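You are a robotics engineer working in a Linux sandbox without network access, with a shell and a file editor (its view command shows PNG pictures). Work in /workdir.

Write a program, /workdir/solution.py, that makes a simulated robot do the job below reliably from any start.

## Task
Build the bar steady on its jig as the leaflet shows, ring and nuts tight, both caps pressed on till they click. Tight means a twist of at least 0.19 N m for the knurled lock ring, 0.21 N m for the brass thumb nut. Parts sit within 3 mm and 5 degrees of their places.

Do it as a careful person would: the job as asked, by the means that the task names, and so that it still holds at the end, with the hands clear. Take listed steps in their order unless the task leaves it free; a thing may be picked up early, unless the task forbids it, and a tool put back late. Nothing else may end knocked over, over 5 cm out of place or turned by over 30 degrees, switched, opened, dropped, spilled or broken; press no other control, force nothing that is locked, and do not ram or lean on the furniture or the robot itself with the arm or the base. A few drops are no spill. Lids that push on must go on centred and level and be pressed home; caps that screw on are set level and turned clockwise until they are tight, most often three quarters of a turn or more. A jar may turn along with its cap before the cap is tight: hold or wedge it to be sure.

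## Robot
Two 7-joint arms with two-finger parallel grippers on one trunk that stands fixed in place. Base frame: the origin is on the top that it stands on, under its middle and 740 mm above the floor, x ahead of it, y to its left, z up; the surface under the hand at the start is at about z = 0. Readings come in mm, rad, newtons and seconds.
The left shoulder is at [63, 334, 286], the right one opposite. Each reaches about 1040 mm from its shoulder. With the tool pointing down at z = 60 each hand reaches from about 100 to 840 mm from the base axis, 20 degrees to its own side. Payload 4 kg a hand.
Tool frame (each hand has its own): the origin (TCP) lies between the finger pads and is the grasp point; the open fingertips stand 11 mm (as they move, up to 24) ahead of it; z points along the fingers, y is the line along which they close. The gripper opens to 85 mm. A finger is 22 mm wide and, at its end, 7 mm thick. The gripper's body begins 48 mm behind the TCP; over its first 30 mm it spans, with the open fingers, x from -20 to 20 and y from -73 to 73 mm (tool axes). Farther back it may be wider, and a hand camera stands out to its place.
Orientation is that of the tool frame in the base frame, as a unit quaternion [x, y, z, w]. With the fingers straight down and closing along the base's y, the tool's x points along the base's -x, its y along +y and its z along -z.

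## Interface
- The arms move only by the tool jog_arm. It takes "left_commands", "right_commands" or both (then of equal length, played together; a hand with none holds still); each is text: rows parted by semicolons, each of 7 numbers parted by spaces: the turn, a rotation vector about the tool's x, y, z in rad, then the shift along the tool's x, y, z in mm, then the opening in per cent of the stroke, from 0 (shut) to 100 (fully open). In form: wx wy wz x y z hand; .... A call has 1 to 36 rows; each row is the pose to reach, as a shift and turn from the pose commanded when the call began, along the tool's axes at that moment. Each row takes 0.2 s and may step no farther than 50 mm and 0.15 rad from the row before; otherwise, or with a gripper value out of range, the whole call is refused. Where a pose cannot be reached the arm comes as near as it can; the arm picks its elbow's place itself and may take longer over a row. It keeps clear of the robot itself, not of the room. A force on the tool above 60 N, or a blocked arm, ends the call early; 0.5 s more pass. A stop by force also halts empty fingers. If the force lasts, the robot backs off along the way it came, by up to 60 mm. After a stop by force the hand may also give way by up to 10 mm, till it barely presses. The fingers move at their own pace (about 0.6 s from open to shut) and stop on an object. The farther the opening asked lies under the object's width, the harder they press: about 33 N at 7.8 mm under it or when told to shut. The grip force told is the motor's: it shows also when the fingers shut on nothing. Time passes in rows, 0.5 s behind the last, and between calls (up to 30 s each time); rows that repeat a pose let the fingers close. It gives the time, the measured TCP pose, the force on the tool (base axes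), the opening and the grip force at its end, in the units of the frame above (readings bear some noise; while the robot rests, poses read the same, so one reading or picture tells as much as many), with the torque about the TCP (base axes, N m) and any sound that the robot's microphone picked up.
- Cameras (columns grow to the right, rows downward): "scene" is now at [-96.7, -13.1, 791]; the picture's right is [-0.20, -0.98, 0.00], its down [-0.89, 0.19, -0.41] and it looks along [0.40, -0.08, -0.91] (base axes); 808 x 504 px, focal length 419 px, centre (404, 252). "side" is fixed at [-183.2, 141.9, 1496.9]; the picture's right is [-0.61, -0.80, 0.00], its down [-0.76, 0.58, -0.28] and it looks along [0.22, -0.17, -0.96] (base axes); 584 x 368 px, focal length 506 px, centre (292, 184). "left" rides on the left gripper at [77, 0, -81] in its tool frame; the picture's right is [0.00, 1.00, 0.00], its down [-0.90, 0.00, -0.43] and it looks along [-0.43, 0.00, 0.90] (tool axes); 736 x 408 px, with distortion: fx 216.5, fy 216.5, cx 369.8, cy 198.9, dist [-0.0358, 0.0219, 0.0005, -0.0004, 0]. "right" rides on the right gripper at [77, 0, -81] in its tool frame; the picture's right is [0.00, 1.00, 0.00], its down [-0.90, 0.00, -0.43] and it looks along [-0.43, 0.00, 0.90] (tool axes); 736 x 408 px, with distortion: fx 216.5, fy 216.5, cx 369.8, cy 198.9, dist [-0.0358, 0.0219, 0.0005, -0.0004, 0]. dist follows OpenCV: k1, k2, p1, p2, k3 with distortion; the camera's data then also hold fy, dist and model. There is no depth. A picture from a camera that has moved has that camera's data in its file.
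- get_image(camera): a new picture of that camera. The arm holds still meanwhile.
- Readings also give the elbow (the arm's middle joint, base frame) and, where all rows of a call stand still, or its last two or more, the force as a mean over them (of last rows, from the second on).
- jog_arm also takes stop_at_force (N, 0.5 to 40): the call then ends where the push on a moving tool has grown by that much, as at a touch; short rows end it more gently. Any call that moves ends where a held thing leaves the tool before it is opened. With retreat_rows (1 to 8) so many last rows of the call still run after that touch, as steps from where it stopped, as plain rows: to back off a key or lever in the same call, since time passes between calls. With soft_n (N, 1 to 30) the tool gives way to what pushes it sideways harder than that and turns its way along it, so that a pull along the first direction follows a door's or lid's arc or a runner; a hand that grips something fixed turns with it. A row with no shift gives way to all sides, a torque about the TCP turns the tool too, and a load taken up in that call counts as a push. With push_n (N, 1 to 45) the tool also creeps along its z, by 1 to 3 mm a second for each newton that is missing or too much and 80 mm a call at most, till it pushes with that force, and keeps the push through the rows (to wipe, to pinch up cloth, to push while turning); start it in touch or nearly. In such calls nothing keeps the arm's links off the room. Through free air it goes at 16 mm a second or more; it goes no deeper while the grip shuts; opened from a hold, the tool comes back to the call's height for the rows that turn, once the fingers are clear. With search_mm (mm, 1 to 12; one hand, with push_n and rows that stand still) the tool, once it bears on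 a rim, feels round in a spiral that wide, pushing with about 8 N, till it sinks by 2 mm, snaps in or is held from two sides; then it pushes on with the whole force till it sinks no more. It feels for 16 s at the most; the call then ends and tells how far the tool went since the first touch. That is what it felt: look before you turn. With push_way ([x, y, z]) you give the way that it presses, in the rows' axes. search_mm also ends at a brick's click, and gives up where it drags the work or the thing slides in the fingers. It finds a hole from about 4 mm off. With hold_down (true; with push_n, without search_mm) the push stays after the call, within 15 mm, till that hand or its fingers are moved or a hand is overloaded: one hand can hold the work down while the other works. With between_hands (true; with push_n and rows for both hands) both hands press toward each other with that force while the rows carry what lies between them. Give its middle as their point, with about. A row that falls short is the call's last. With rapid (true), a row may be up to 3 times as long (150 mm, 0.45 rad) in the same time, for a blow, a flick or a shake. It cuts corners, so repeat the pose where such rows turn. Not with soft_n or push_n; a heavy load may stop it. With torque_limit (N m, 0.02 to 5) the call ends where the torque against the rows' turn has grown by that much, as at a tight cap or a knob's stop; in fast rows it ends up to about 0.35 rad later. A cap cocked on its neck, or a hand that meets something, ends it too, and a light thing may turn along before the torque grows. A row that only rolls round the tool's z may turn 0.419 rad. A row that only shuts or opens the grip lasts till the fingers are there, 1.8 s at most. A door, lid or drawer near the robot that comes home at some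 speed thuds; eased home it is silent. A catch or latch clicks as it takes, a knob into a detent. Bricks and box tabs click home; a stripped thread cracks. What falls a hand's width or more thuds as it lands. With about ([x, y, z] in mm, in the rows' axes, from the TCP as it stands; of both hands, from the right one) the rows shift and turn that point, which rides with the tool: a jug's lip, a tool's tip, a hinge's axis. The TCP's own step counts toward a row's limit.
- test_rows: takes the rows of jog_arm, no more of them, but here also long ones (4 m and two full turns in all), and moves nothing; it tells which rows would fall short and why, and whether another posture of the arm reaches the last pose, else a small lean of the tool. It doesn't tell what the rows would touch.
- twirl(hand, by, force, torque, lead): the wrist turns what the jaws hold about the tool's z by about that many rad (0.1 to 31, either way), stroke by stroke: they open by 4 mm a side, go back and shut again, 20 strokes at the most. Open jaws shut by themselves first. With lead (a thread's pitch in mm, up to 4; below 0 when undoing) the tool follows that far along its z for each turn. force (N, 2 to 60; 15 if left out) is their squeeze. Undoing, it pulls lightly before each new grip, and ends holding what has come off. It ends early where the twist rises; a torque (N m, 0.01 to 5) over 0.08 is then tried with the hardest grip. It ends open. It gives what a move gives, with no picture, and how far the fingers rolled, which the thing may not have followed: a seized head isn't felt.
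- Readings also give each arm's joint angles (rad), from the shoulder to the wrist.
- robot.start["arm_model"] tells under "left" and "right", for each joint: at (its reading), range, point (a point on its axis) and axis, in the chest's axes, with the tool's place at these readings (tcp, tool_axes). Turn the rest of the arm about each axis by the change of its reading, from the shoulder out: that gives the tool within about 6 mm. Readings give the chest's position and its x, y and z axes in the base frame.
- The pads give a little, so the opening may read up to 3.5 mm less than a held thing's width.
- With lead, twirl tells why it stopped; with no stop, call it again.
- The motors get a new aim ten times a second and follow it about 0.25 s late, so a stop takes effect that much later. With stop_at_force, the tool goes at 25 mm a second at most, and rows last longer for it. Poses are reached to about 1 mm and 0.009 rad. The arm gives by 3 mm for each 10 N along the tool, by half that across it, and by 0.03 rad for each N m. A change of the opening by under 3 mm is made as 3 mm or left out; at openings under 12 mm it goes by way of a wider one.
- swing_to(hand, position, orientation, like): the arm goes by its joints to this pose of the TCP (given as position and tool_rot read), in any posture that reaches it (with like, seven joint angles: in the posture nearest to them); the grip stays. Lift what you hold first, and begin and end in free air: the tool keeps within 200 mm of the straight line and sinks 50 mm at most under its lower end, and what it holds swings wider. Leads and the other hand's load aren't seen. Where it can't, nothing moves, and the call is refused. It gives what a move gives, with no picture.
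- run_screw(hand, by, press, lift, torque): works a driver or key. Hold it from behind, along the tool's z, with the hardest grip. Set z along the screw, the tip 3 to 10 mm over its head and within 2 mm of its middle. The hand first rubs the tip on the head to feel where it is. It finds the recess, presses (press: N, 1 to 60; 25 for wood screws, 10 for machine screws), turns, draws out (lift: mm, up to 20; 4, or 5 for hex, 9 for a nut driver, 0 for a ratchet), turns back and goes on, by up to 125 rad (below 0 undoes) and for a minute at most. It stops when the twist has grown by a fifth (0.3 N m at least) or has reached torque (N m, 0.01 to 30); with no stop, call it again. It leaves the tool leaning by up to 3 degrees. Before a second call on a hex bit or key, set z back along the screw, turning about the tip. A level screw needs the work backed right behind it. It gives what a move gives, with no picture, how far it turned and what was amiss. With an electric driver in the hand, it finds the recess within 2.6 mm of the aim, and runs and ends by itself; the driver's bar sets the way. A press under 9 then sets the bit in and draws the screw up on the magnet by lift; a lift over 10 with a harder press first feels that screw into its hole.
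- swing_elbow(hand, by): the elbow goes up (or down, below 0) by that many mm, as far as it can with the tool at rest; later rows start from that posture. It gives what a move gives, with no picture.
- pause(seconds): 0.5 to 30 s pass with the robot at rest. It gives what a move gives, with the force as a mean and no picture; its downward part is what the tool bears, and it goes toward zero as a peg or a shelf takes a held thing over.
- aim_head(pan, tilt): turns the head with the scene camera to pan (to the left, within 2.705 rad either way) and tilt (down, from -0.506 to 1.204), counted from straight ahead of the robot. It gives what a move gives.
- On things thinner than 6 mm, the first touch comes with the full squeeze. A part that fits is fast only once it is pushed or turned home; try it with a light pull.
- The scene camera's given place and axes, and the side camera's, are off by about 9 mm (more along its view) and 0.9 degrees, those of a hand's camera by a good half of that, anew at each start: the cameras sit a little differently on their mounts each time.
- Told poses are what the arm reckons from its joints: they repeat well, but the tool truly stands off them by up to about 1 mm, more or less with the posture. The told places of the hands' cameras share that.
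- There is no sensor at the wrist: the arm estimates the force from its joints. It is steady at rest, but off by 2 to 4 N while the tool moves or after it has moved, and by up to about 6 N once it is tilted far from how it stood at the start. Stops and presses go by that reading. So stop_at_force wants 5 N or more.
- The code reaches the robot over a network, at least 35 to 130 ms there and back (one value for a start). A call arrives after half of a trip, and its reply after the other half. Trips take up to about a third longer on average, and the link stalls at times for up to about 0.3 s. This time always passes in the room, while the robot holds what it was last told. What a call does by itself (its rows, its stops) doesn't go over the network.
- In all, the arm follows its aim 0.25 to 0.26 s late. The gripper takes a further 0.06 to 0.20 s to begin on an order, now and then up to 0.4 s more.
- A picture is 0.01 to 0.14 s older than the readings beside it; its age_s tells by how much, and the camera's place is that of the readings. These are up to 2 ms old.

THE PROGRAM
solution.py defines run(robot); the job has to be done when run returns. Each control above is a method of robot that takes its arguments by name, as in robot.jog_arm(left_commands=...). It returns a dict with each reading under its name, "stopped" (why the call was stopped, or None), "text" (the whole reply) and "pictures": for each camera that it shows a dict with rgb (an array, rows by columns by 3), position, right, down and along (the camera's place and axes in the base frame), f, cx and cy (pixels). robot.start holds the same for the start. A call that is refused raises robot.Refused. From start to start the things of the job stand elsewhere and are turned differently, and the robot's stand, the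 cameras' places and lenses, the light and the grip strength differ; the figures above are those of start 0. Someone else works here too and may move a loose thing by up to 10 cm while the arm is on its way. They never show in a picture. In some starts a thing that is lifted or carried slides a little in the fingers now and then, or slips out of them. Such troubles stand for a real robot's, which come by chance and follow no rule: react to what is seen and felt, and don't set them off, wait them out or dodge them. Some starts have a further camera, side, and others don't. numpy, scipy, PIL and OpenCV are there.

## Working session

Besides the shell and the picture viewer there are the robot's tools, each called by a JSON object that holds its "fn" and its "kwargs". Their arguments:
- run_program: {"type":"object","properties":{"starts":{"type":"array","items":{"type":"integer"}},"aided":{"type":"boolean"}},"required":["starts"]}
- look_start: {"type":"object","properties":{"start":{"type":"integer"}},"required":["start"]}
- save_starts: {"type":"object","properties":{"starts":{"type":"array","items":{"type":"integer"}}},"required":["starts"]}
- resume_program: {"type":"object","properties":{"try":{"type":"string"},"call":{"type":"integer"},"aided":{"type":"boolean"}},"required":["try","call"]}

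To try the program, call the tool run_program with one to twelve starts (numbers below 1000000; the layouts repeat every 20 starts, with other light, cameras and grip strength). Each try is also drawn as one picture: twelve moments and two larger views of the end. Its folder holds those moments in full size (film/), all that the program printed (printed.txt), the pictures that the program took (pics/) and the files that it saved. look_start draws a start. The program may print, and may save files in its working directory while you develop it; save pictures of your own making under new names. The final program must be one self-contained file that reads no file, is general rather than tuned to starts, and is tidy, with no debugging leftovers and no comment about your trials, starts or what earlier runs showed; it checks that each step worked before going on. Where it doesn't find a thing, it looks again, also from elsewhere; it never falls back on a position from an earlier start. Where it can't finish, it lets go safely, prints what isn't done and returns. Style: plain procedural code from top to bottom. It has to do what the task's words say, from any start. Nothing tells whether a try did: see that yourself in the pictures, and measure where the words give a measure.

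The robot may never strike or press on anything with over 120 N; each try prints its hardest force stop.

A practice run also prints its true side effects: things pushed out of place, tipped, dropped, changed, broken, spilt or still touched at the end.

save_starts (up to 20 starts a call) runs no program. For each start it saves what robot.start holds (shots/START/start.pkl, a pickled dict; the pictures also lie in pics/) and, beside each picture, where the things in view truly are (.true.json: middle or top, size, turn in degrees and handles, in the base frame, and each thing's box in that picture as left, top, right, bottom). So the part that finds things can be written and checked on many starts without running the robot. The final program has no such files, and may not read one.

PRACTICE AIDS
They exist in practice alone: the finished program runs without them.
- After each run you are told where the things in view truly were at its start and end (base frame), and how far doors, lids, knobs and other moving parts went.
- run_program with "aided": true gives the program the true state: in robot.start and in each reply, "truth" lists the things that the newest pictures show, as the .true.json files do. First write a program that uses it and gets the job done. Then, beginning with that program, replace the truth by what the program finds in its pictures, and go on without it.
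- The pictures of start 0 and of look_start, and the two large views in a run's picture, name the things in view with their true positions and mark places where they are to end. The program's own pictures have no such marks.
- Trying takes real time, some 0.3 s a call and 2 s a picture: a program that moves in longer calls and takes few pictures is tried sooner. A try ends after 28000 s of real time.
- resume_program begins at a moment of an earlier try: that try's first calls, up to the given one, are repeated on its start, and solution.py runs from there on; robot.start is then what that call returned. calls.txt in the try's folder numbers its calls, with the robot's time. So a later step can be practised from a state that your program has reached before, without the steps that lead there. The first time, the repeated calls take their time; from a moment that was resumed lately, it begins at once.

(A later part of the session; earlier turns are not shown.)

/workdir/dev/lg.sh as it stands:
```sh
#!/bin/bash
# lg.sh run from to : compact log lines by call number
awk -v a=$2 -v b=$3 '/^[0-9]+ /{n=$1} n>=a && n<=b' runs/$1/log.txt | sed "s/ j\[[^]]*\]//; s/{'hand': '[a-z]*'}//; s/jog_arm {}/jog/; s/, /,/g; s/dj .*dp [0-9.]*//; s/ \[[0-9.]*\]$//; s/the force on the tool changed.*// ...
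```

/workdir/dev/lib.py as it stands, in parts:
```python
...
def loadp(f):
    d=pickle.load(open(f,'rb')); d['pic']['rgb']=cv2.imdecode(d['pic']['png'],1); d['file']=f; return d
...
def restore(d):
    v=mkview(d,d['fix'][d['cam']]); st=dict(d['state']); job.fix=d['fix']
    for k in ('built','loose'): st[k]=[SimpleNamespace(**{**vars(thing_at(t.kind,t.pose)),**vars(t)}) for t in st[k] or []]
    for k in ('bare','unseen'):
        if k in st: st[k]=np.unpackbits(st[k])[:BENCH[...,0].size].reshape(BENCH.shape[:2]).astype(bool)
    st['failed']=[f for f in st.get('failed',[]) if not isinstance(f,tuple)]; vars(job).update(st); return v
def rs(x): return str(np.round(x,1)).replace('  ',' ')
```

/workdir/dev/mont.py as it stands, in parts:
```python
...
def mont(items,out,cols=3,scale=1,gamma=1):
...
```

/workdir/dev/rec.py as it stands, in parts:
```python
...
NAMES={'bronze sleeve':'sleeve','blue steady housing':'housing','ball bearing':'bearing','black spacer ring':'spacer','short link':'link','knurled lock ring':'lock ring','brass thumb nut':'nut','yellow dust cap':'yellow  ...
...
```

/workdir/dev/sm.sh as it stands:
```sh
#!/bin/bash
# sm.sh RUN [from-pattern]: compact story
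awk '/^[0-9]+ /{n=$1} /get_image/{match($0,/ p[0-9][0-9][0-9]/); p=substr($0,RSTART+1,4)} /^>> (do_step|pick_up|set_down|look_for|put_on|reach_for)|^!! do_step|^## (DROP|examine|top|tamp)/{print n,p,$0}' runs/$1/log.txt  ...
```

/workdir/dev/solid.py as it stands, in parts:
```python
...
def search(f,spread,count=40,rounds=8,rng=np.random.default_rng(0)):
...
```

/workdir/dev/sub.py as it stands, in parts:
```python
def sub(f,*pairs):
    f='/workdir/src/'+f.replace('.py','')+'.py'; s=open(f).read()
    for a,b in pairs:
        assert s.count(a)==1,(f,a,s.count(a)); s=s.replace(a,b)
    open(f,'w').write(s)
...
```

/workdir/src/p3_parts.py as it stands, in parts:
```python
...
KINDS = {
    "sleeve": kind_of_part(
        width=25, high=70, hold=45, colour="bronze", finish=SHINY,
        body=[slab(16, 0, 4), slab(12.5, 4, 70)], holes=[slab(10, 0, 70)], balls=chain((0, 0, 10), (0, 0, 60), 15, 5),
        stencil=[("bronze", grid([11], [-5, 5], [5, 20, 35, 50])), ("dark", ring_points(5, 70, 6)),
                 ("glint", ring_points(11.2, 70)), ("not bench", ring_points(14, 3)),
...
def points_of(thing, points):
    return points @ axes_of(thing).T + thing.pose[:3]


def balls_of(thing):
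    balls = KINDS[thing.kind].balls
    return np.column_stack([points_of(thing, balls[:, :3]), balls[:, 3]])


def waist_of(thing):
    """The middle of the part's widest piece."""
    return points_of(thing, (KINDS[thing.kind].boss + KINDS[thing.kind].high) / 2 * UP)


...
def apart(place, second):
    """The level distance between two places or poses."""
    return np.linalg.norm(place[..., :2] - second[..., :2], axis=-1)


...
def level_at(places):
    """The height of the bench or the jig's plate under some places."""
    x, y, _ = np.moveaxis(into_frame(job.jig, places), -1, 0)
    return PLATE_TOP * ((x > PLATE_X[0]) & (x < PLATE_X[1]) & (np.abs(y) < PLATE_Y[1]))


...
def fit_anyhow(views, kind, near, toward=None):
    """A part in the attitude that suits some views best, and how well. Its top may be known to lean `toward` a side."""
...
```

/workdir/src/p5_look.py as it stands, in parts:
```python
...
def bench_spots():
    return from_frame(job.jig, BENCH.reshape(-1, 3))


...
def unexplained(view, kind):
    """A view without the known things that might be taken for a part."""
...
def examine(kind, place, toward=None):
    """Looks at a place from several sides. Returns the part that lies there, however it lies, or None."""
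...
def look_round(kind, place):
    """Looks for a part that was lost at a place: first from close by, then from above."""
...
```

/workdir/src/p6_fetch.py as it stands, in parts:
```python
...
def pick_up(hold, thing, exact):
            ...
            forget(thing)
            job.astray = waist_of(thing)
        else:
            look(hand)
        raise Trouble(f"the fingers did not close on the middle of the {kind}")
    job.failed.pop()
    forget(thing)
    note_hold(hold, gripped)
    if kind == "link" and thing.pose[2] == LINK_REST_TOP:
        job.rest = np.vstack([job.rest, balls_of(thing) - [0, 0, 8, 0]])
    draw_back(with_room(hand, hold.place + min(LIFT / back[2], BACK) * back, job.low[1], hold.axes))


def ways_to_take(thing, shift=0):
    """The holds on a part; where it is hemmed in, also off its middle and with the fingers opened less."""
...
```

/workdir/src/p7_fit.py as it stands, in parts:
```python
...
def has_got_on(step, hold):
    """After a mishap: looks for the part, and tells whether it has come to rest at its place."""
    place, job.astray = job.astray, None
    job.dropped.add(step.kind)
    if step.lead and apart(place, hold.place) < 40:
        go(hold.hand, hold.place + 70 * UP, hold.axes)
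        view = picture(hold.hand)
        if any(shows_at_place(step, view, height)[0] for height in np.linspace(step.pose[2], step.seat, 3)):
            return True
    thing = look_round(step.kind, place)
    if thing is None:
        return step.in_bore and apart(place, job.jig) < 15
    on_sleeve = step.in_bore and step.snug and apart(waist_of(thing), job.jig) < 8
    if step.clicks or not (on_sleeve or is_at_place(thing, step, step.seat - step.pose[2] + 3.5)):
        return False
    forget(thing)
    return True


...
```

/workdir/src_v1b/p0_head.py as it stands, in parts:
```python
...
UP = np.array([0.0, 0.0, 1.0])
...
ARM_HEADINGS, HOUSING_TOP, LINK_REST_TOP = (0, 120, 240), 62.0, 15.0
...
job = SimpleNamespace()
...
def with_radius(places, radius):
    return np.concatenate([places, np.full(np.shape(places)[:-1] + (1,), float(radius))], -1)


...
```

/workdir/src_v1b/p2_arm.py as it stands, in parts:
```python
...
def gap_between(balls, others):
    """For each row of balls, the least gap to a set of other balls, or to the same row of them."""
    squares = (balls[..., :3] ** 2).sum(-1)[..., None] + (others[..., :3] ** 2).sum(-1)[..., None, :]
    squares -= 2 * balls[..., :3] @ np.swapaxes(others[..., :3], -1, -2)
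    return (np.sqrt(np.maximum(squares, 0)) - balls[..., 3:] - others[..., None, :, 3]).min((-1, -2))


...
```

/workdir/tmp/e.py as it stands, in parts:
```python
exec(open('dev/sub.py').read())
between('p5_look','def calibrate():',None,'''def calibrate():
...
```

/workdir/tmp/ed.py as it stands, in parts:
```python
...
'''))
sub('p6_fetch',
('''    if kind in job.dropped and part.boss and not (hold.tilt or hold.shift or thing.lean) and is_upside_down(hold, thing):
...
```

```bash
cd /workdir; sed -n 296,326p src/p3_parts.py; sed -n 360,435p src/p3_parts.py; cat dev/lib.py | head -50; ls dev; sed -n 60,110p src/p3_parts.py
```

```text
def level_at(places):
    """The height of the bench or the jig's plate under some places."""
    x, y, _ = np.moveaxis(into_frame(job.jig, places), -1, 0)
    return PLATE_TOP * ((x > PLATE_X[0]) & (x < PLATE_X[1]) & (np.abs(y) < PLATE_Y[1]))


def like_the_ring(views, middles):
    """How far the edges round some places are those of the lock ring, which has the colour of the plate."""
    stencil = [("edge", ring_points(13.4, 9, 16)), ("smooth", ring_points(18.3, 9, 16)),
               ("edge", ring_points(27.9, 7, 24))]
    return np.mean([likeness(view, stencil, with_radius(middles, 0)) for view in views], 0)


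def carve(views, kind, near):
    """The place near another where the most room shows in a part's colour from all views."""
    steps, size = np.arange(-60, 61, 4), KINDS[kind].size
    cells = grid(near[0] + steps, near[1] + steps, np.arange(2, 111, 4))
    if kind == "lock ring" and level_at(near):
        return cells[like_the_ring(views, cells).argmax()]
    coloured = np.ones(len(cells))
    for view in views:
        pro, con = evidence_in(view, kind)[pixels_of(view, cells)].T
        coloured *= pro + 0.3 * (1 - pro - con)
    coloured *= ramp(apart(cells, near), 150, 0) * ramp(cells[:, 2], 300, 0)
    amount = ndimage.gaussian_filter(coloured.reshape(len(steps), len(steps), -1), size / 5, mode="constant")
    core = (np.linalg.norm(cells - cells[amount.argmax()], axis=1) < size + 6) * (coloured ** 2 + 1e-9)
    return core @ cells / core.sum()


def as_thing(kind, middle, axes):
    """A part from its middle and its axes; one that is nearly upright or upside down is taken to be so."""
    part = KINDS[kind]
    if part.either_way and axes[2, 2] < 0:
        axes = axes * [1, -1, -1]
    if part.period:
        way = axes[:, 0] * (-1 if kind == "link" and axes[2, 0] > 0 else 1)
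        lean = np.degrees(np.arcsin(-way[2])) * (kind == "link")
    else:
        way, lean = axes[:, 2], np.degrees(np.arccos(np.clip(axes[2, 2], -1, 1)))
    lean = 0.0 if lean < (4 if kind == "link" else 12) else 180.0 if lean > 160 else lean
    thing = thing_at(kind, [*middle, np.degrees(np.arctan2(way[1], way[0]))], lean)
    if kind == "link" and abs(axes[2, 1]) > axes[2, 2]:
        thing.on_edge, thing.width = True, part.high
    thing.pose[:3] -= part.high / 2 * axes_of(thing)[:, 2]
    above = foot_of(thing) - level_at(middle)
    thing.pose[2] -= above * (above < 3)
    thing.stray, thing.examined = bool(lean or thing.pose[2] > 0.5), True
    return thing


# ---------------------------------------------------------------- holds

def holds_on(hand, thing, things, headings=None, tilts=(0,), shifts=(0,), play=PLAY):
    """The ways in which a hand can come to a part and hold it across its axis, the easiest first.

    `shifts` move the fingers off the part's middle. Tilted fingers are set a little aside, so that they reach far down
    the part while their lower corner stays clear.
    """
    waist = waist_of(thing)
    if headings is None:
        headings = thing.pose[3] + np.arange(0, 360, 180 if thing.kind == "link" or 0 < thing.lean < 180 else 15)
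    headings, tilts, shifts = grid(headings, tilts, shifts).T
    axes, slant = pointing_down(headings, tilts), np.sin(np.radians(tilts))[:, None]
    aside = shifts[:, None] * about_z(headings)[:, :, 0]
    floor = foot_of(thing) + {"lock ring": 5, "link": -5 * (thing.pose[2] > PLATE_TOP + 1)}.get(thing.kind, 0)
    if thing.stray and len(job.built) > 1 and apart(waist, job.jig) < 15:
        floor = max(floor, HOUSING_TOP - 1)
    height = np.maximum(waist[2] - 7 if thing.lean or thing.on_edge else thing.pose[2] + KINDS[thing.kind].hold,
                        floor + 1.5 + (11 - 7 * np.abs(slant)) * np.abs(slant))
    if thing.kind == "link":
        height += (aside @ axes_of(thing)[:, :1]) * axes_of(thing)[2, 0]
    tips = waist * [1, 1, 0] + aside + height * UP + 7 * slant * axes[:, :, 0]
    places = tips - fingertip(thing.width) * axes[:, :, 2]
    joints, ok = inverse(hand, np.vstack([places, places - BACK * axes[:, :, 2]]), np.vstack([axes, axes]))
    near, far = np.split(joints, 2)
    ok = np.all(np.split(ok, 2), 0) & (np.abs(near - far).max(1) < 1.0)
    holds = []
    for k in np.flatnonzero(ok):
        path = near[k] + np.linspace(0, 1, 8)[:, None] ** 2 * (far[k] - near[k])
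        gap = clearance(hand, path, hand_balls(thing.width + play), things).min()
        alike = [old for old in job.failed if np.linalg.norm(places[k] - old.place) < 30
                 and np.abs(np.diag(axes[k].T @ old.axes)).min() > 0.88]
        tried = sum(0.4 + 0.6 * (hand == old.hand and axes[k, :, 0] @ old.axes[:, 0] > 0) for old in alike)
        cost = (abs(tilts[k]) / 10 + (tilts[k] < 0) + 4 * ramp(gap, 20, 0) + 2 * ramp(abs(near[k, 5]), 0.25, 0.05)
                + 0.2 * abs(near[k, 6] - joints_now(hand)[6]) + 2 * ramp(abs(near[k, 6]), 2.4, 3)
                + 3 * ramp(abs(near[k, 0]), 1.6, 2.4) + abs(shifts[k]) / 15 + 8 * tried)
        if gap > 0:
            holds.append(SimpleNamespace(hand=hand, place=places[k], axes=axes[k], heading=headings[k], tilt=tilts[k],
                                         shift=shifts[k], grasp=(hand, tilts[k], shifts[k]), play=play, joints=near[k],
                                         cost=cost))
    return sorted(holds, key=lambda hold: hold.cost)


def righting(hold, thing):
    """How a change of the tool's tilt can bring a held part nearest to upright in a way in which it rests.

    Returns the tilt at which to set it down, the lean that it then has, and its heading from the tool's.
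    """
    turn = wrapped(thing.pose[3] - hold.heading) if thing.lean < 180 else 180.0 * (hold.tilt >= 0)
    for lean in (0, 90, 180):
        tilt = hold.tilt + (thing.lean - lean) * (1 if abs(turn) < 90 else -1)
        if TILT_RANGE[0] - 17 <= tilt <= TILT_RANGE[1] + 17:
            return np.clip(tilt, *TILT_RANGE), lean, turn


import pickle,json,time,sys,glob,os
exec(''.join(open(f).read() for f in sorted(glob.glob('/workdir/src/p*.py'))))
exec(open('/workdir/dev/rec.py').read())
sys.path.insert(0,'/workdir/dev'); from mont import mont
def loadp(f):
    d=pickle.load(open(f,'rb')); d['pic']['rgb']=cv2.imdecode(d['pic']['png'],1); d['file']=f; return d
def allp(pat,tag=''):
    out=[]
    for f in sorted(glob.glob(pat)):
        d=pickle.load(open(f,'rb'))
        if d['tag'].startswith(tag): out.append(loadp(f))
    return out
def crop(im,c,r=60,k=2):
    x,y=int(c[0]),int(c[1]); p=cv2.copyMakeBorder(im,r,r,r,r,cv2.BORDER_CONSTANT)
    x=np.clip(x,0,im.shape[1]-1); y=np.clip(y,0,im.shape[0]-1)
    return cv2.resize(p[y:y+2*r,x:x+2*r],None,fx=k,fy=k,interpolation=cv2.INTER_CUBIC)
def setup(d):
    s=int(d['file'].split('start')[1].split('/')[0])
    st=pickle.load(open(f'/workdir/shots/{s%20}/start.pkl','rb'))
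    if not hasattr(job,'arms'): begin(SimpleNamespace(start=st))
    job.now=d['now']; job.jig=d['jig']; job.leaflet=d['leaflet']
def mkview(d,fix=None):
    setup(d); v=view_of(d['pic'],fix); add_plain_layers(v)
    return without(v,own_hand(d['cam'])) if d['cam'] in HANDS else v
def calib(run,show=False):
    out={}
    for h in HANDS:
        D=[d for d in allp(run+'/p*.pkl','jig') if d['cam']==h]
        V=[mkview(d) for d in D]; R=[find_jig(v,d['jig']) for v,d in zip(V,D)]
        ok=[k for k,r in enumerate(R) if r[1]>0.5]
        if not ok: continue
        fix,jig,share=fit_camera([V[k] for k in ok],[R[k][0] for k in ok]); out[h]=(fix,jig)
        if show: print(run,h,np.array([r[1] for r in R]),'fix',np.degrees(fix[:3]),fix[3:6],'%.4f'%fix[6],'jig',jig,'%.2f'%share)
    return out
def restore(d):
    v=mkview(d,d['fix'][d['cam']]); st=dict(d['state']); job.fix=d['fix']
    for k in ('built','loose'): st[k]=[SimpleNamespace(**{**vars(thing_at(t.kind,t.pose)),**vars(t)}) for t in st[k] or []]
    for k in ('bare','unseen'):
        if k in st: st[k]=np.unpackbits(st[k])[:BENCH[...,0].size].reshape(BENCH.shape[:2]).astype(bool)
    st['failed']=[f for f in st.get('failed',[]) if not isinstance(f,tuple)]; vars(job).update(st); return v
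def rs(x): return str(np.round(x,1)).replace('  ',' ')
base.py
build.sh
c3.py
cal1.py
e10.py
e11.py
e12.py
e13.py
e14.py
e15.py
e2.py
e3.py
e4.py
e5.py
e6.py
e7.py
e8.py
e9.py
exam.sh
lg.sh
lib.py
lint.py
m_data.py
m_drop.py
m_drop0.py
m_five.py
m_full.py
m_last.py
m_last0.py
m_nut.py
m_nut0.py
m_off.py
m_off0.py
m_probe.py
m_tilt.py
m_tilt0.py
m_twist.py
mkres.py
mont.py
pnglib.py
rate.sh
rec.py
short.py
show.py
sm.sh
solid.py
sub.py
t_112.py
t_align.py
t_align2.py
t_base.py
t_cal.py
t_cal2.py
t_cal3.py
t_cal4.py
t_det.py
t_edge.py
t_exam.py
t_hand.py
t_hand2.py
t_jig.py
t_miss.py
t_moves.py
t_near.py
t_obl.py
t_opt.py
t_outl.py
t_outl2.py
t_plan.py
t_pres.py
t_puts.py
t_rate.py
t_slides.py
t_slips.py
t_solid.py
t_sp.py
t_sp2.py
t_stand.py
t_truth.py
t_turns.py
t_twist.py
t_why.py
t_zoom.py
top.py
vis.py
        width=58.5, high=50, hold=28, colour="paint", finish=PLAIN, period=360,
        body=[*[slab(13, 0, 10, 0, 70, turn) for turn in ARM_HEADINGS], slab(7.5, 0, 10, -50), slab(29.3, 0, 50)],
        balls=np.vstack([drum(29.3, 50), [-48, 0, 5, 13], with_radius([NIPPLE, *three_times(STUD)] + 20 * UP, 5),
                         *[chain(arm / 2, arm, 14, 4) for arm in three_times(STUD + 2 * UP)]]),
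        stencil=[("paint", ring_points(26.5, 50)), ("blue", ring_points(26.5, 30)),
                 ("not bench", three_times(grid([45, 60, 75], [-7, 7], [10]))),
                 ("bench", three_times(grid([58, 72], [-24, 24], [5]))),
                 ("not bench", np.array([[-42, 0, 10], [-50, 0, 16]])),
                 ("bench", three_times(grid([-45, -55], [0], [10]))[2:]), ("glint", grid([-50], [0], [14, 20]))],
        outline=[arc(29.1, 49.4, 49.4), arc(23.6, 49.4, 49.4), *[turned(ARM_EDGES, turn) for turn in ARM_HEADINGS]],
        share=0.75),
    "bearing": kind_of_part(
        width=47, high=12, hold=5, colour="red", finish=SEALED, either_way=True,
        body=[slab(20.8, 0, 12)], holes=[slab(15.2, 0, 12)],
        stencil=[("red", ring_points(18, 12)), ("not red", ring_points(7, 12, 6)), ("bench", halo(29, 12))],
        outline=rims(0, 11.2, 23.3, 20.7, 15.2, 12.5), share=0.85),
    "spacer": kind_of_part(
        width=47, high=12, hold=5, colour="black", finish=PLAIN, either_way=True,
        body=[slab(23.2, 0, 12)], holes=[slab(18.2, 0, 12)],
        stencil=[("black", ring_points(20.8, 12)), ("bench", grid([0, 6], [-6, 6], [12])), ("bench", halo(28.5, 12))],
        outline=[arc(22.8, 11.8, 0), arc(18.2, 0, 11.8), arc(22.8, np.nan, 11.8), arc(18.2, 11.8, np.nan)], share=0.78),
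    "lock ring": kind_of_part(
        width=56, high=18, hold=6.5, colour="steel", finish=SHINY, boss=6,
        body=[slab(23, 0, 6), slab(28, 6, 18)], holes=[slab(13, 0, 18)],
        stencil=[("steel", ring_points(24, 18)), ("steel", ring_points(17, 18)), ("bench", halo(33, 18))],
        outline=rims(6, 18, 27.9, 13.4), share=0.85),
    "link": kind_of_part(
        width=25, high=8, hold=0.5, colour="paint", finish=PLAIN, period=180, either_way=True,
        body=[slab(12.5, 0, 8, -40.8, 40.8)], holes=[slab(4.35, 0, 8, x, x) for x in HOLES[:, 0]],
        balls=grid(np.linspace(-47, 47, 11), [-6.5, 6.5], [1.5], [6.5]),
        stencil=[("paint", grid([-27, 0, 27], [0], [8])), ("paint", grid([-45, -20, 20, 45], [-8.5, 8.5], [8])),
                 ("dot", HOLES), ("not blue", grid([-40, -20, 0, 20, 40], [-20, 20], [4])),
                 ("not blue", grid([-62, 62], [-5, 5], [4]))],
        outline=[side((-40, -12.8), (40, -12.8), 7.6, 7.6, 14), side((40, 12.8), (-40, 12.8), 7.6, 7.6, 14),
                 arc(12.6, 7.6, 7.6, 40.8, 0, -90, 90), arc(12.6, 7.6, 7.6, -40.8, 0, 90, 270),
                 *[arc(4.3, 7.6, 7.6, x) for x in HOLES[:, 0]]], share=0.9),
    "nut": kind_of_part(
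        width=28, high=16, hold=3, colour="bronze", finish=SHINY, boss=5,
        body=[slab(8.5, 0, 5), slab(14, 5, 16)], holes=[slab(4.2, 0, 16)],
        stencil=[("brass", ring_points(9.5, 16)), ("dot", ring_points(1, 16, 4)), ("bench", halo(19, 16))],
        outline=rims(5, 15.9, 13.8, 4.1), share=0.8),
    "red cap": kind_of_part(
        width=14, high=15, hold=5, colour="red", finish=PLAIN, body=[slab(7, 0, 15)], holes=[slab(3.7, 0, 10)],
        stencil=[("red", ring_points(3.5, 15, 6)), ("red", ring_points(3.5, 7, 6)), ("bench", halo(12, 15))],
        outline=rims(0, 14, 6.8), share=0.8),
    "yellow cap": kind_of_part(
        width=27, high=20, hold=10, colour="bronze", finish=PLAIN, boss=8, body=[slab(9.8, 0, 8), slab(13.4, 8, 20)],
        stencil=[("yellow", ring_points(9.5, 20)), ("not dot", ring_points(1, 20, 4)), ("bench", halo(18.5, 20))],
        outline=rims(8, 18.9, 13.3), share=0.78),
}
```

```bash
cd /workdir; dev/lg.sh 038_start45 512 520 260; cat dev/t_exam.py 2>/dev/null | head -40; cat dev/exam.sh
```

```text
512 get_image {'camera': 'left'} p103 examine red cap 
## examine red cap near=[ 278.17 -203.62   20.  ] pose=[ 250.88 -233.59   19.59  176.16] lean=92.61 merit=0.71
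>> pick_up  red cap  left h356 t45 c9.4 s
>> come_close  red cap left h356 t45 c9.4 s
513 swing_to  l t1183.1 [208.6,-120.0,109.6] F[-0.7,-0.1,0.8] M[0.15,0.04,0.01] w85.0 g0 
513 swing_to REFUSED {'hand': 'left','position': [166.19803950857207,-227.91310834244737,102.1572685379014],'like': [1.7722117565822595,0.9117722291910892,0.0,1.4447417355593704,0.8904462772935489,1.1228676143928773,-2.251344963616144],'orientation': [0.923361
514 swing_to  l t1187.0 [200.9,-177.7,116.6] F[-0.6,0.1,-1.4] M[0.09,-0.07,-0.03] w85.0 g0 
514 swing_to REFUSED {'hand': 'left','position': [166.19803950857207,-227.91310834244737,102.1572685379014],'like': [1.7722117565822595,0.9117722291910892,0.0,1.4447417355593704,0.8904462772935489,1.1228676143928773,-2.251344963616144],'orientation': [0.923361
515 swing_to  l t1188.7 [284.0,-143.4,160.4] F[-1.5,0.0,-0.2] M[-0.01,-0.15,-0.25] w85.0 g0 
515 swing_to REFUSED {'hand': 'left','position': [166.19803950857207,-227.91310834244737,102.1572685379014],'like': [1.7722117565822595,0.9117722291910892,0.0,1.4447417355593704,0.8904462772935489,1.1228676143928773,-2.251344963616144],'orientation': [0.923361
516 swing_to  l t1189.9 [341.1,-129.0,184.5] F[-0.6,-0.2,-1.8] M[-0.03,-0.24,-0.19] w85.0 g0 
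516 swing_to REFUSED {'hand': 'left','position': [166.19803950857207,-227.91310834244737,102.1572685379014],'like': [1.7722117565822595,0.9117722291910892,0.0,1.4447417355593704,0.8904462772935489,1.1228676143928773,-2.251344963616144],'orientation': [0.923361
!! come_close: the left arm does not take the way
!! pick_up: the left arm does not take the way
!! do_step: the left arm does not take the way
>> do_step red cap 
>> pick_up  red cap  left h356 t45 c16.7 s
>> come_close  red cap left h356 t45 c16.7 s
516 swing_to REFUSED {'hand': 'left','position': [166.19803950857207,-227.91310834244737,102.1572685379014],'like': [1.7722117565822595,0.9117722291910892,0.0,1.4447417355593704,0.8904462772935489,1.1228676143928773,-2.251344963616144],'orientation': [0.923361
517 swing_to  l t1191.8 [262.7,-171.7,143.3] F[-1.1,1.1,0.5] M[0.0,0.07,-0.21] w85.0 g0 
517 swing_to REFUSED {'hand': 'left','position': [166.19803950857207,-227.91310834244737,102.1572685379014],'like': [1.7722117565822595,0.9117722291910892,0.0,1.4447417355593704,0.8904462772935489,1.1228676143928773,-2.251344963616144],'orientation': [0.923361
518 swing_to  l t1193.1 [254.0,-205.6,135.3] F[-2.0,-0.1,-0.3] M[0.05,-0.11,-0.08] w85.0 g0 
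518 swing_to REFUSED {'hand': 'left','position': [166.19803950857207,-227.91310834244737,102.1572685379014],'like': [1.7722117565822595,0.9117722291910892,0.0,1.4447417355593704,0.8904462772935489,1.1228676143928773,-2.251344963616144],'orientation': [0.923361
519 swing_to  l t1194.4 [214.1,-196.6,135.3] F[-1.5,0.1,-0.3] M[0.03,-0.24,-0.17] w85.0 g0 
519 swing_to REFUSED {'hand': 'left','position': [166.19803950857207,-227.91310834244737,102.1572685379014],'like': [1.7722117565822595,0.9117722291910892,0.0,1.4447417355593704,0.8904462772935489,1.1228676143928773,-2.251344963616144],'orientation': [0.923361
!! come_close: the left arm does not take the way
!! pick_up: the left arm does not take the way
!! do_step: the left arm does not take the way
>> do_step red cap 
>> pick_up  red cap  left h356 t45 c24.6 s
>> come_close  red cap left h356 t45 c24.6 s
519 swing_to REFUSED {'hand': 'left','position': [166.19803950857207,-227.91310834244737,102.1572685379014],'like': [1.7722117565822595,0.9117722291910892,0.0,1.4447417355593704,0.8904462772935489,1.1228676143928773,-2.251344963616144],'orientation': [0.923361
520 swing_to  l t1195.7 [205.6,-207.8,120.6] F[-1.2,0.9,0.8] M[0.09,-0.12,-0.19] w85.0 g0 
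520 swing_to REFUSED {'hand': 'left','position': [166.19803950857207,-227.91310834244737,102.1572685379014],'like': [1.7722117565822595,0.9117722291910892,0.0,1.4447417355593704,0.8904462772935489,1.1228676143928773,-2.251344963616144],'orientation': [0.923361
# t_exam.py PART NPARTS [kind] : refits all examine calls of some runs
exec(open('dev/lib.py').read())
import re
part,nparts=int(sys.argv[1]),int(sys.argv[2]); only=sys.argv[3] if len(sys.argv)>3 else ''
cases=[]
for log in sorted(sum((glob.glob('runs/%s_start*/log.txt'%r) for r in os.environ.get('RUNS','022 024').split()),[])):
    pics=[]
    for line in open(log):
        if line.startswith('>> examine'): pics=[]
        m=re.search(r'get_image .* p(\d+) examine',line)
        if m: pics.append(int(m.group(1)))
        m=re.match(r'## examine (.*) near=\[([^\]]*)\]',line)
        if m and pics and only in m.group(1): cases.append((os.path.dirname(log),pics,m.group(1),np.array(m.group(2).split(),float)))
seen=set()
for run,pics,kind,near in cases[part::nparts]:
    D=[loadp('%s/p%03d.pkl'%(run,n)) for n in pics]
    T=[t for d in D for t in d['truth'] or [] if NAMES.get(t['name'])==kind]
    views=[]
    for d in D:
        if hasattr(job,'arms'): del job.arms
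        v=restore(d); views.append(unexplained(v,kind))
    T=[t for t in T if not any(b.kind==kind and apart(b.pose,np.array(t['centre']))<8 for b in job.built+job.loose)]
    t=min(T,key=lambda t:apart(np.array(t['centre']),near)) if T else None
    if t and apart(np.array(t['centre']),near)>70: t=None
    if kind=='lock ring' and t and level_at(np.array(t['centre'])): near=np.array(t['centre'])+[5,-6,0]
    key=(run,kind,tuple(np.round(near/6)),t['tilt'] if t else 0)
    if key in seen: continue
    seen.add(key)
    t0=time.time(); th,merit=fit_anyhow(views,kind,near); dt=time.time()-t0
    mid=points_of(th,KINDS[kind].high/2*UP)
    if t:
        tilt=t['tilt']; lean=90 if th.on_edge else abs(th.lean)
        if KINDS[kind].either_way: tilt=min(tilt,180-tilt); lean=min(lean,180-lean)
        err=np.linalg.norm(mid-t['centre']); bad=(abs(lean-tilt)>20 and not kind=='housing') or err>(15 if kind=='housing' else 6)
        print('%-10s %s %3d merit %.2f err %4.1f lean %3.0f true %3.0f z%3.0f %s %.0fs'%(kind,run[5:8]+run[-2:],pics[0],merit,err,lean,tilt,t['centre'][2],'BAD' if bad else 'ok',dt),flush=True)
    else: print('%-10s %s %3d merit %.2f NONE'%(kind,run[5:8]+run[-2:],pics[0],merit),flush=True)
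#!/bin/bash
export OMP_NUM_THREADS=1 OPENBLAS_NUM_THREADS=1
python3 dev/t_exam.py 0 2 "$1" > tmp/e0.txt & python3 dev/t_exam.py 1 2 "$1" > tmp/e1.txt; wait
sort tmp/e0.txt tmp/e1.txt > tmp/exam.txt
grep BAD tmp/exam.txt
awk '{k=substr($0,1,10); match($0,/merit -?[0-9.]+/); m=substr($0,RSTART+6,RLENGTH-6)+0; if($0~/NONE/){n[k]++; if(!(k in mx)||m>mx[k])mx[k]=m} else if($0~/ ok /){o[k]++; if(!(k in mn)||m<mn[k])mn[k]=m} else b[k]++; a[k]=1} END{for(k in a) print k,"ok",o[k]+0,"min",mn[k],"bad",b[k]+0,"none",n[k]+0,"max",mx[k]}' tmp/exam.txt | sort
```

```bash
cd /workdir; cat > dev/t_41.py <<'E'
exec(open('dev/lib.py').read())
d=loadp('runs/038_start41/p031.pkl'); v=restore(d)
print(list(d['state'].keys()))
print([(t.kind,rs(t.pose)) for t in job.loose], rs(job.jig))
im=np.dstack([job.bare*255]*3).astype(np.uint8)
room = 4 * ndimage.distance_transform_edt(np.pad(ndimage.median_filter(job.bare, 3), 1))[1:-1, 1:-1]
print(room.max())
im[...,0]=np.clip(room*2,0,255)
im=cv2.resize(im[::-1,::-1],None,fx=3,fy=3,interpolation=cv2.INTER_NEAREST)
d2=loadp('runs/038_start41/p018.pkl')
mont([im,d2['pic']['rgb']],'tmp/a.png',cols=2)
E
python3 dev/t_41.py; dev/lg.sh 038_start41 99 113 200
```

```text
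['sounds', 'jig', 'housing_turn', 'arms', 'parking', 'parked', 'opening', 'fix', 'bare', 'unseen', 'loose', 'built', 'rest', 'failed', 'dropped', 'examined', 'held', 'low', 'astray', 'idle', 'leaflet']
[('red cap', '[134.3 76.8  0. -36.3]'), ('lock ring', '[ 168.9 -406.5  -0.  54.9]'), ('spacer', '[232.2 86.4 -0. -53. ]'), ('yellow cap', '[ 70.7 -202.7  -0.  17.2]'), ('bearing', '[ 79.6 -67.7 -0.  -7.1]'), ('bearing', '[177.8 242.9  0.  -4.9]'), ('link', '[ 325.5 -396.4  15.  184.4]'), ('nut', '[ 178.8 -600.9  -0.  59.3]'), ('nut', '[ 273.1 -540.7  -0.  68.6]'), ('link', '[ 321.2 -339.8  15.  184.7]'), ('link', '[ 329.8 -453.  15.  184.6]')] [ 261.4 -104.8  -0.1  -0. ]
96.08329719571451
99 get_image {'camera': 'left'} p031 examine housing 
## examine housing near=[ 260.04 -104.8    37.  ] pose=[ 260.8  -101.61   17.09   31.43] lean=0.0 merit=0.82
>> pick_up  housing  right h106 t0 c0.7 s
>> come_close  housing right h106 t0 c0.7 s
100 swing_to  l t233.6 [389.8,-45.2,234.9] F[-1.6,0.5,-0.7] M[-0.24,-0.21,-0.1] w85.2 g0 
101 swing_to  l t238.6 [261.2,542.8,461.4] F[-0.4,-0.7,-0.9] M[0.11,-0.08,-0.06] w85.2 g0 
102 swing_to  l t242.6 [-33.4,677.8,399.8] F[0.2,0.4,-0.2] M[-0.01,0.02,0.01] w85.2 g0 
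103 swing_to  r t244.8 [133.7,-644.6,412.1] F[-0.3,-0.7,-1.6] M[0.03,0.02,-0.07] w48.0 g0 
104 swing_to  r t250.6 [337.6,-185.9,186.7] F[-1.6,-1.2,-1.1] M[0.16,-0.25,-0.13] w48.0 g0 
105 swing_to  r t252.3 [260.6,-101.9,154.3] F[-0.8,0.6,-0.3] M[0.05,-0.12,-0.16] w48.0 g0 
106 jog r t253.5 [260.7,-101.9,154.3] F[-1.0,0.7,-0.4] M[0.04,-0.14,-0.16] w80.0 g0
107 test_rows {} every row is in reach
108 jog r t254.3 [261.0,-101.3,139.3] F[-1.1,1.2,-0.5] M[-0.18,-0.14,-0.13] w80.0 g0
109 jog_arm {'stop_at_force': 7} r t257.7 [260.7,-101.9,70.0] F[-1.9,0.9,-1.0] M[-0.25,-0.27,-0.01] w80.0 g0
110 jog_arm {'stop_at_force': 7} r t258.7 [260.8,-101.7,64.9] F[-1.4,1.3,0.7] M[-0.27,-0.19,-0.04] w80.0 g0
111 jog r t260.4 [260.8,-101.5,65.1] F[-0.7,0.6,0.1] M[-0.11,0.03,-0.05] w57.7 g29
112 jog r t261.6 [260.4,-102.0,153.9] F[-2.2,0.3,-2.4] M[-0.08,-0.24,-0.05] w57.7 g28
>> set_down  
!! set_down: there is no free spot for the housing
!! do_step: there is no free spot for the housing
>> set_down  
!! set_down: there is no free spot for the housing
>> set_down  
!! set_down: there is no free spot for the housing
>> set_down  
!! set_down: there is no free spot for the housing
>> set_down  
!! set_down: there is no free spot for the housing
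>> set_down  
!! set_down: there is no free spot for the housing
>> set_down  
!! set_down: there is no free spot for the housing
>> set_down  
!! set_down: there is no free spot for the housing
>> set_down  
!! set_down: there is no free spot for the housing
>> set_down  
!! set_down: there is no free spot for the housing
>> set_down  
!! set_down: there is no free spot for the housing
>> set_down  
!! set_down: there is no free spot for the housing
>> set_down  
!! set_down: there is no free spot for the housing
>> set_down  
!! set_down: there is no free spot for the housing
113 jog_arm {'stop_at_force': 7} r t272.3 [260.9,-101.5,64.8] F[-1.6,1.5,-2.4] M[-0.28,-0.21,-0.04] w57.7 g29 {'stopped': "stopped in row 20 (right hand): 
```

View /workdir/tmp/a.png

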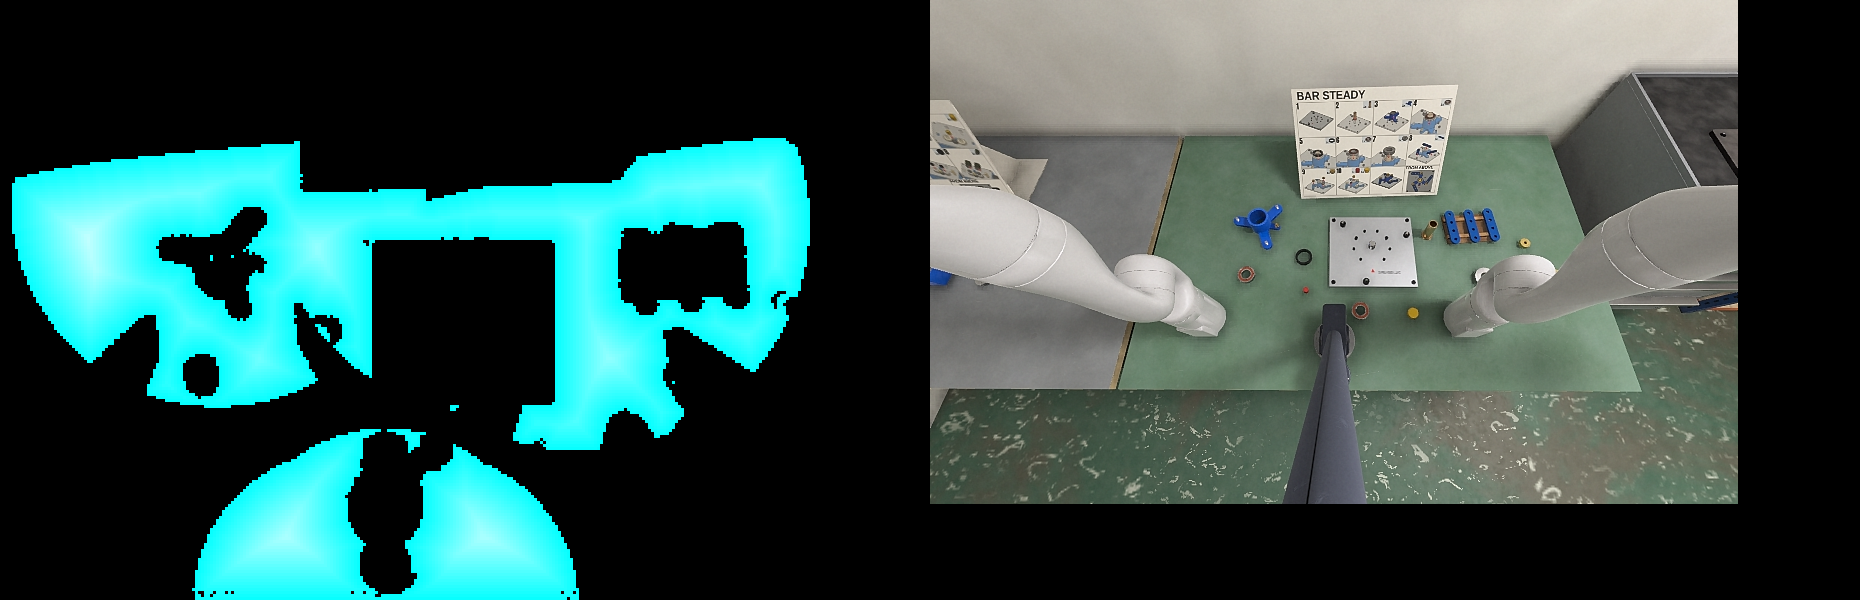

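```bash
cd /workdir; cat > dev/t_47.py <<'E'
exec(open('dev/lib.py').read())
import re
cases=[]
for log in sorted(glob.glob('runs/038_start*/log.txt')):
    pics=[];n=0
    for line in open(log):
        if line.startswith('>> examine'): pics=[]
        m=re.search(r'get_image .* p(\d+) examine',line)
        if m: pics.append(int(m.group(1)))
        m=re.match(r'## examine (.*) near=\[([^\]]*)\].*merit=(.*)',line)
        if m and pics and m.group(1) in('bearing','lock ring'): cases.append((os.path.dirname(log),pics,m.group(1),np.array(m.group(2).split(),float),m.group(3)))
cnt={}
_carve=carve
for run,pics,kind,near,m0 in cases:
    D=[loadp('%s/p%03d.pkl'%(run,n)) for n in pics]
    if apart(near,D[0]['jig'])>60: continue
    cnt[run,kind]=cnt.get((run,kind),0)+1
    if cnt[run,kind]>2: continue
    T=[t for d in D for t in d['truth'] or [] if NAMES.get(t['name'])==kind and apart(np.array(t['centre']),D[0]['jig'])<40 and t['centre'][2]>58]
    views=[]
    for d in D:
        if hasattr(job,'arms'): del job.arms
        v=restore(d); views.append(unexplained(v,kind))
    carve=lambda views,kind,near: job.jig[:3]+80*UP
    th,merit=fit_anyhow(views,kind,near)
    mid=points_of(th,KINDS[kind].high/2*UP)
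    print(run[-2:],pics[0],kind,'was',m0,'now %.2f'%merit,rs(mid-job.jig[:3]),'lean %.0f'%th.lean,'|',(rs(np.array(T[0]['centre'])-job.jig[:3]),T[0]['tilt']) if T else None,flush=True)
E
time OMP_NUM_THREADS=1 python3 dev/t_47.py
```

```text
40 105 bearing was 0.33 now 0.48 [ 0.8 10.5 79.1] lean 58 | ('[ -1.9 -16.1 83.9]', 78)
40 112 bearing was 0.71 now 0.71 [ 0.5 9.6 79.3] lean 59 | ('[ -1.9 -16.1 83.9]', 78)
40 185 lock ring was 0.41 now 0.51 [ 0.9 -2.1 67.5] lean 75 | None
43 39 bearing was 0.29 now 0.36 [-3.1 7.9 65.1] lean 34 | None
43 68 bearing was 0.34 now 0.39 [ 0.1 1.4 61.1] lean 50 | None
44 53 bearing was 0.41 now 0.61 [-7.3 6.4 78.9] lean 59 | ('[-7.  7.4 79.9]', 57)
44 69 bearing was 0.66 now 0.68 [ 0.7 9.9 79.3] lean 58 | ('[ 0. 10.4 79.9]', 57)
46 31 bearing was 0.4 now 0.57 [-10.1  2.2 79.9] lean 57 | ('[-10.6  2.6 80. ]', 57)
46 48 bearing was 0.68 now 0.68 [-4.8 -8.4 79.4] lean 59 | ('[-4.6 -9.4 80. ]', 59)
47 47 bearing was 0.36 now 0.62 [ 1.1 -11.7 77.1] lean 72 | ('[ 1. -12.  76.8]', 71)
47 67 bearing was 0.37 now 0.60 [ 0.8 -12.1 77.3] lean 72 | ('[ 1. -12.  75.8]', 71)
49 34 bearing was 0.36 now 0.67 [-9.9 0.1 78.8] lean 59 | ('[-10.6 -0.7 79.8]', 58)
49 54 bearing was 0.37 now 0.65 [-10.5  0.7 79.4] lean 59 | ('[-10.6  0.3 79.8]', 59)
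52 34 bearing was 0.69 now 0.69 [ 0.4 0.5 81.9] lean 0 | ('[ 0.8 0.5 82.8]', 10)
52 51 bearing was 0.32 now 0.67 [ 9.5 -0.1 78.9] lean 58 | ('[ 9.8 -0.5 79.8]', 58)
56 49 bearing was 0.3 now 0.37 [-2.8 8.6 65.5] lean 31 | None
56 82 bearing was 0.43 now 0.60 [-6.5 -6.2 79.5] lean 60 | ('[-7.2 -6.4 79.8]', 58)
real	0m45.781s
user	0m44.122s
sys	0m1.527s
```

```bash
cd /workdir; grep -n "DROP lock" -A400 runs/038_start52/log.txt | grep -E ">>|##|!!" | cut -c1-190 | head -30; for s in 40 43 44 46 49 50 53 55 56 58 59; do [ -d runs/038_start$s ] && (echo $s; dev/sm.sh 038_start$s "DROP lock" | head -8); done
```

```text
632:## DROP lock ring r=2.81 h=9.96
634-!! do_step: dropped
636->> do_step lock ring 
637->> has_got_on lock ring  left h345 t0 c1.3 s165
640-## check lock ring miss=[1.2  0.09 0.81 0.  ] share=0.38
641-## check lock ring miss=[-0.35  0.1   0.89  0.  ] share=0.31
642-## check lock ring miss=[ 0.01 -0.24  0.19  0.  ] share=0.36
643->> look_round lock ring  
647->> examine lock ring  
654-## examine lock ring near=[ 191.26 -119.28   14.43] pose=[ 227.75 -102.81   47.75    0.53] lean=131.85 merit=0.31
657->> look_from_above lock ring   
662->> examine lock ring  
672-## examine lock ring near=[486.13 -57.06   9.  ] pose=[ 506.88  -44.45   28.58 -175.46] lean=93.06 merit=0.51
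673->> pick_up  lock ring  left h-175 t-30 c8.0 s
674->> come_close  lock ring left h-175 t-30 c8.0 s
684-!! pick_up: the fingers did not close on the middle of the lock ring
685-!! do_step: the fingers did not close on the middle of the lock ring
686->> do_step lock ring 
687->> has_got_on lock ring  right h60 t0 c1.4 s165
688->> look_round lock ring  
696->> examine lock ring  
703-## examine lock ring near=[406.83 -32.57  12.2 ] pose=[ 381.64  -13.48   30.   -108.51] lean=180.0 merit=0.14
704->> look_from_above lock ring   
710->> examine lock ring  
719-## examine lock ring near=[639.1   42.01   9.  ] pose=[695.95  66.24  68.89  -4.94] lean=101.37 merit=0.11
720->> examine lock ring  
732-## examine lock ring near=[ 207.84 -420.22    9.  ] pose=[ 222.89 -410.1    96.31  178.14] lean=77.0 merit=-0.14
733->> examine lock ring  
734-## examine lock ring near=[-30.55 -37.05   9.  ] pose=0 lean=0 merit=0
740->> examine lock ring  
40
933 p147 ## DROP lock ring r=2.37 h=17.45
934 p147 !! do_step: dropped
935 p147 >> do_step lock ring 
946 p152 ## examine lock ring near=[191.8 -119.18 14.6 ] pose=[228.55 -99.36 49.06 2.58] lean=132.09 merit=0.36
954 p156 ## examine lock ring near=[282.14 -33.2 21. ] pose=[282.61 -36.72 38.16 -122.53] lean=180.0 merit=0.44
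954 p156 >> pick_up lock ring right h87 t-30 c4.1 s
967 p156 !! do_step: the fingers did not close on the middle of the lock ring
967 p156 >> do_step lock ring 
43
338 p080 ## DROP lock ring r=2.35 h=21.23
339 p080 !! do_step: dropped
340 p080 >> do_step lock ring 
342 p081 >> reach_for lock ring left h315 t0 c1.4 s165
44
516 p100 ## DROP lock ring r=1.91 h=18.79
517 p100 !! do_step: dropped
518 p100 >> do_step lock ring 
520 p101 >> reach_for lock ring right h60 t0 c1.4 s165
46
486 p116 ## DROP lock ring r=1.04 h=17.76
487 p116 !! do_step: dropped
488 p116 >> do_step lock ring 
490 p117 >> reach_for lock ring right h60 t0 c1.4 s165
49
526 p137 ## DROP lock ring r=1.3 h=21.77
527 p137 !! do_step: dropped
528 p137 >> do_step lock ring 
530 p138 >> reach_for lock ring right h45 t0 c1.4 s165
56
602 p142 ## DROP lock ring r=2.44 h=6.21
603 p142 !! do_step: dropped
604 p142 >> do_step lock ring 
606 p143 >> reach_for lock ring right h60 t0 c1.4 s165
```

```bash
cd /workdir; sed -e "s/runs\/038_start\*/runs\/03[478]_start*/; s/in('bearing','lock ring')/in('lock ring',)/; s/>60: continue/>100: continue/; s/job.jig\[:3\]+80\*UP/job.jig[:3]+84*UP/; s/print(run\[-2:\]/print(run[5:8],run[-2:]/" dev/t_47.py > dev/t_52.py; time OMP_NUM_THREADS=1 timeout 100 python3 dev/t_52.py
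```

```text
037 20 81 lock ring was 0.43 now 0.52 [-8.9 4.3 68. ] lean 31 | None
037 22 78 lock ring was 0.46 now 0.46 [-1.8 6.6 59.7] lean 66 | None
037 30 76 lock ring was 0.45 now 0.32 [ 4.4 -7.1 73.9] lean 27 | None
038 40 154 lock ring was 0.44 now 0.47 [ 3.2 -6.1 76. ] lean 131 | None
038 40 185 lock ring was 0.41 now 0.49 [ 1.2 -2.6 67.7] lean 74 | None
real	0m14.794s
user	0m14.306s
sys	0m0.463s
```

```bash
cd /workdir; cat > tmp/ed1.py <<'E'
exec(open('dev/sub.py').read())
sub('p3_parts',
('''    """The place near another where the most room shows in a part's colour from all views."""
    steps, size''','''    """The place near another where the most room shows in a part's colour from all views. A bearing in the housing's
    mouth shows too little of its colour for that."""
    if kind == "bearing" and near[2] > HOUSING_TOP:
        return near
    steps, size'''),
('        if gap > 0:\n            holds.append','        if gap > 0 and tried < 3:\n            holds.append'))
sub('p7_fit',
('''    thing = look_round(step.kind, place)
    if thing is None:
        return step.in_bore and apart(place, job.jig) < 15
    on_sleeve = step.in_bore and step.snug and apart(waist_of(thing), job.jig) < 8
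''','''    at_mouth = step.in_bore and apart(place, job.jig) < 15
    found = list(filter(None, [examine(step.kind, job.jig[:3] + step.entry * UP)] if at_mouth else []))
    job.loose += found
    thing = found[0] if found else look_round(step.kind, place)
    if thing is None:
        return at_mouth
    on_sleeve = step.in_bore and step.snug and apart(waist_of(thing), job.jig) < 8 and thing.lean < 30
'''))
sub('p6_fetch',
('''    if kind == "link" and thing.pose[2] == LINK_REST_TOP:
        job.rest = np.vstack([job.rest, balls_of(thing) - [0, 0, 8, 0]])
''','''    if kind == "link" and thing.pose[2] == LINK_REST_TOP:
        job.rest = np.vstack([job.rest, balls_of(thing) - [0, 0, 8, 0]])
    elif kind != "link" and not thing.stray:
        under = gap_between(with_radius(bench_spots()[:, None] + 5 * UP, 0), balls_of(thing)) < 20
        job.bare |= (under & (level_at(bench_spots()) == 0)).reshape(job.bare.shape)
'''))
E
cat dev/sub.py; python3 tmp/ed1.py; cat > dev/t_41b.py <<'E'
exec(open('dev/lib.py').read())
d=loadp('runs/038_start41/p019.pkl'); v=restore(d)
d=loadp('runs/038_start41/p025.pkl'); v=restore(d)
thing=[t for t in job.loose if t.kind=='housing'][0]
d=loadp('runs/038_start41/p031.pkl'); v=restore(d)
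t0=time.time()
under = gap_between(with_radius(bench_spots()[:, None] + 5 * UP, 0), balls_of(thing)) < 20
job.bare |= (under & (level_at(bench_spots()) == 0)).reshape(job.bare.shape)
print(time.time()-t0, under.sum())
room = 4 * ndimage.distance_transform_edt(np.pad(ndimage.median_filter(job.bare, 3), 1))[1:-1, 1:-1]
print(room.max())
im=np.dstack([job.bare*255]*3).astype(np.uint8)
im[...,0]=np.clip(room*2,0,255)
im=cv2.resize(im[::-1,::-1],None,fx=3,fy=3,interpolation=cv2.INTER_NEAREST)
mont([im],'tmp/a.png',cols=1)
E
python3 dev/t_41b.py
```

```text
def sub(f,*pairs):
    f='/workdir/src/'+f.replace('.py','')+'.py'; s=open(f).read()
    for a,b in pairs:
        assert s.count(a)==1,(f,a,s.count(a)); s=s.replace(a,b)
    open(f,'w').write(s)
def between(f,a,b,new):
    f='/workdir/src/'+f.replace('.py','')+'.py'; s=open(f).read(); i=s.index(a); j=s.index(b,i+1) if b else len(s)
    open(f,'w').write(s[:i]+new+s[j:])
0.05775117874145508 1225
128.06248474865697
```

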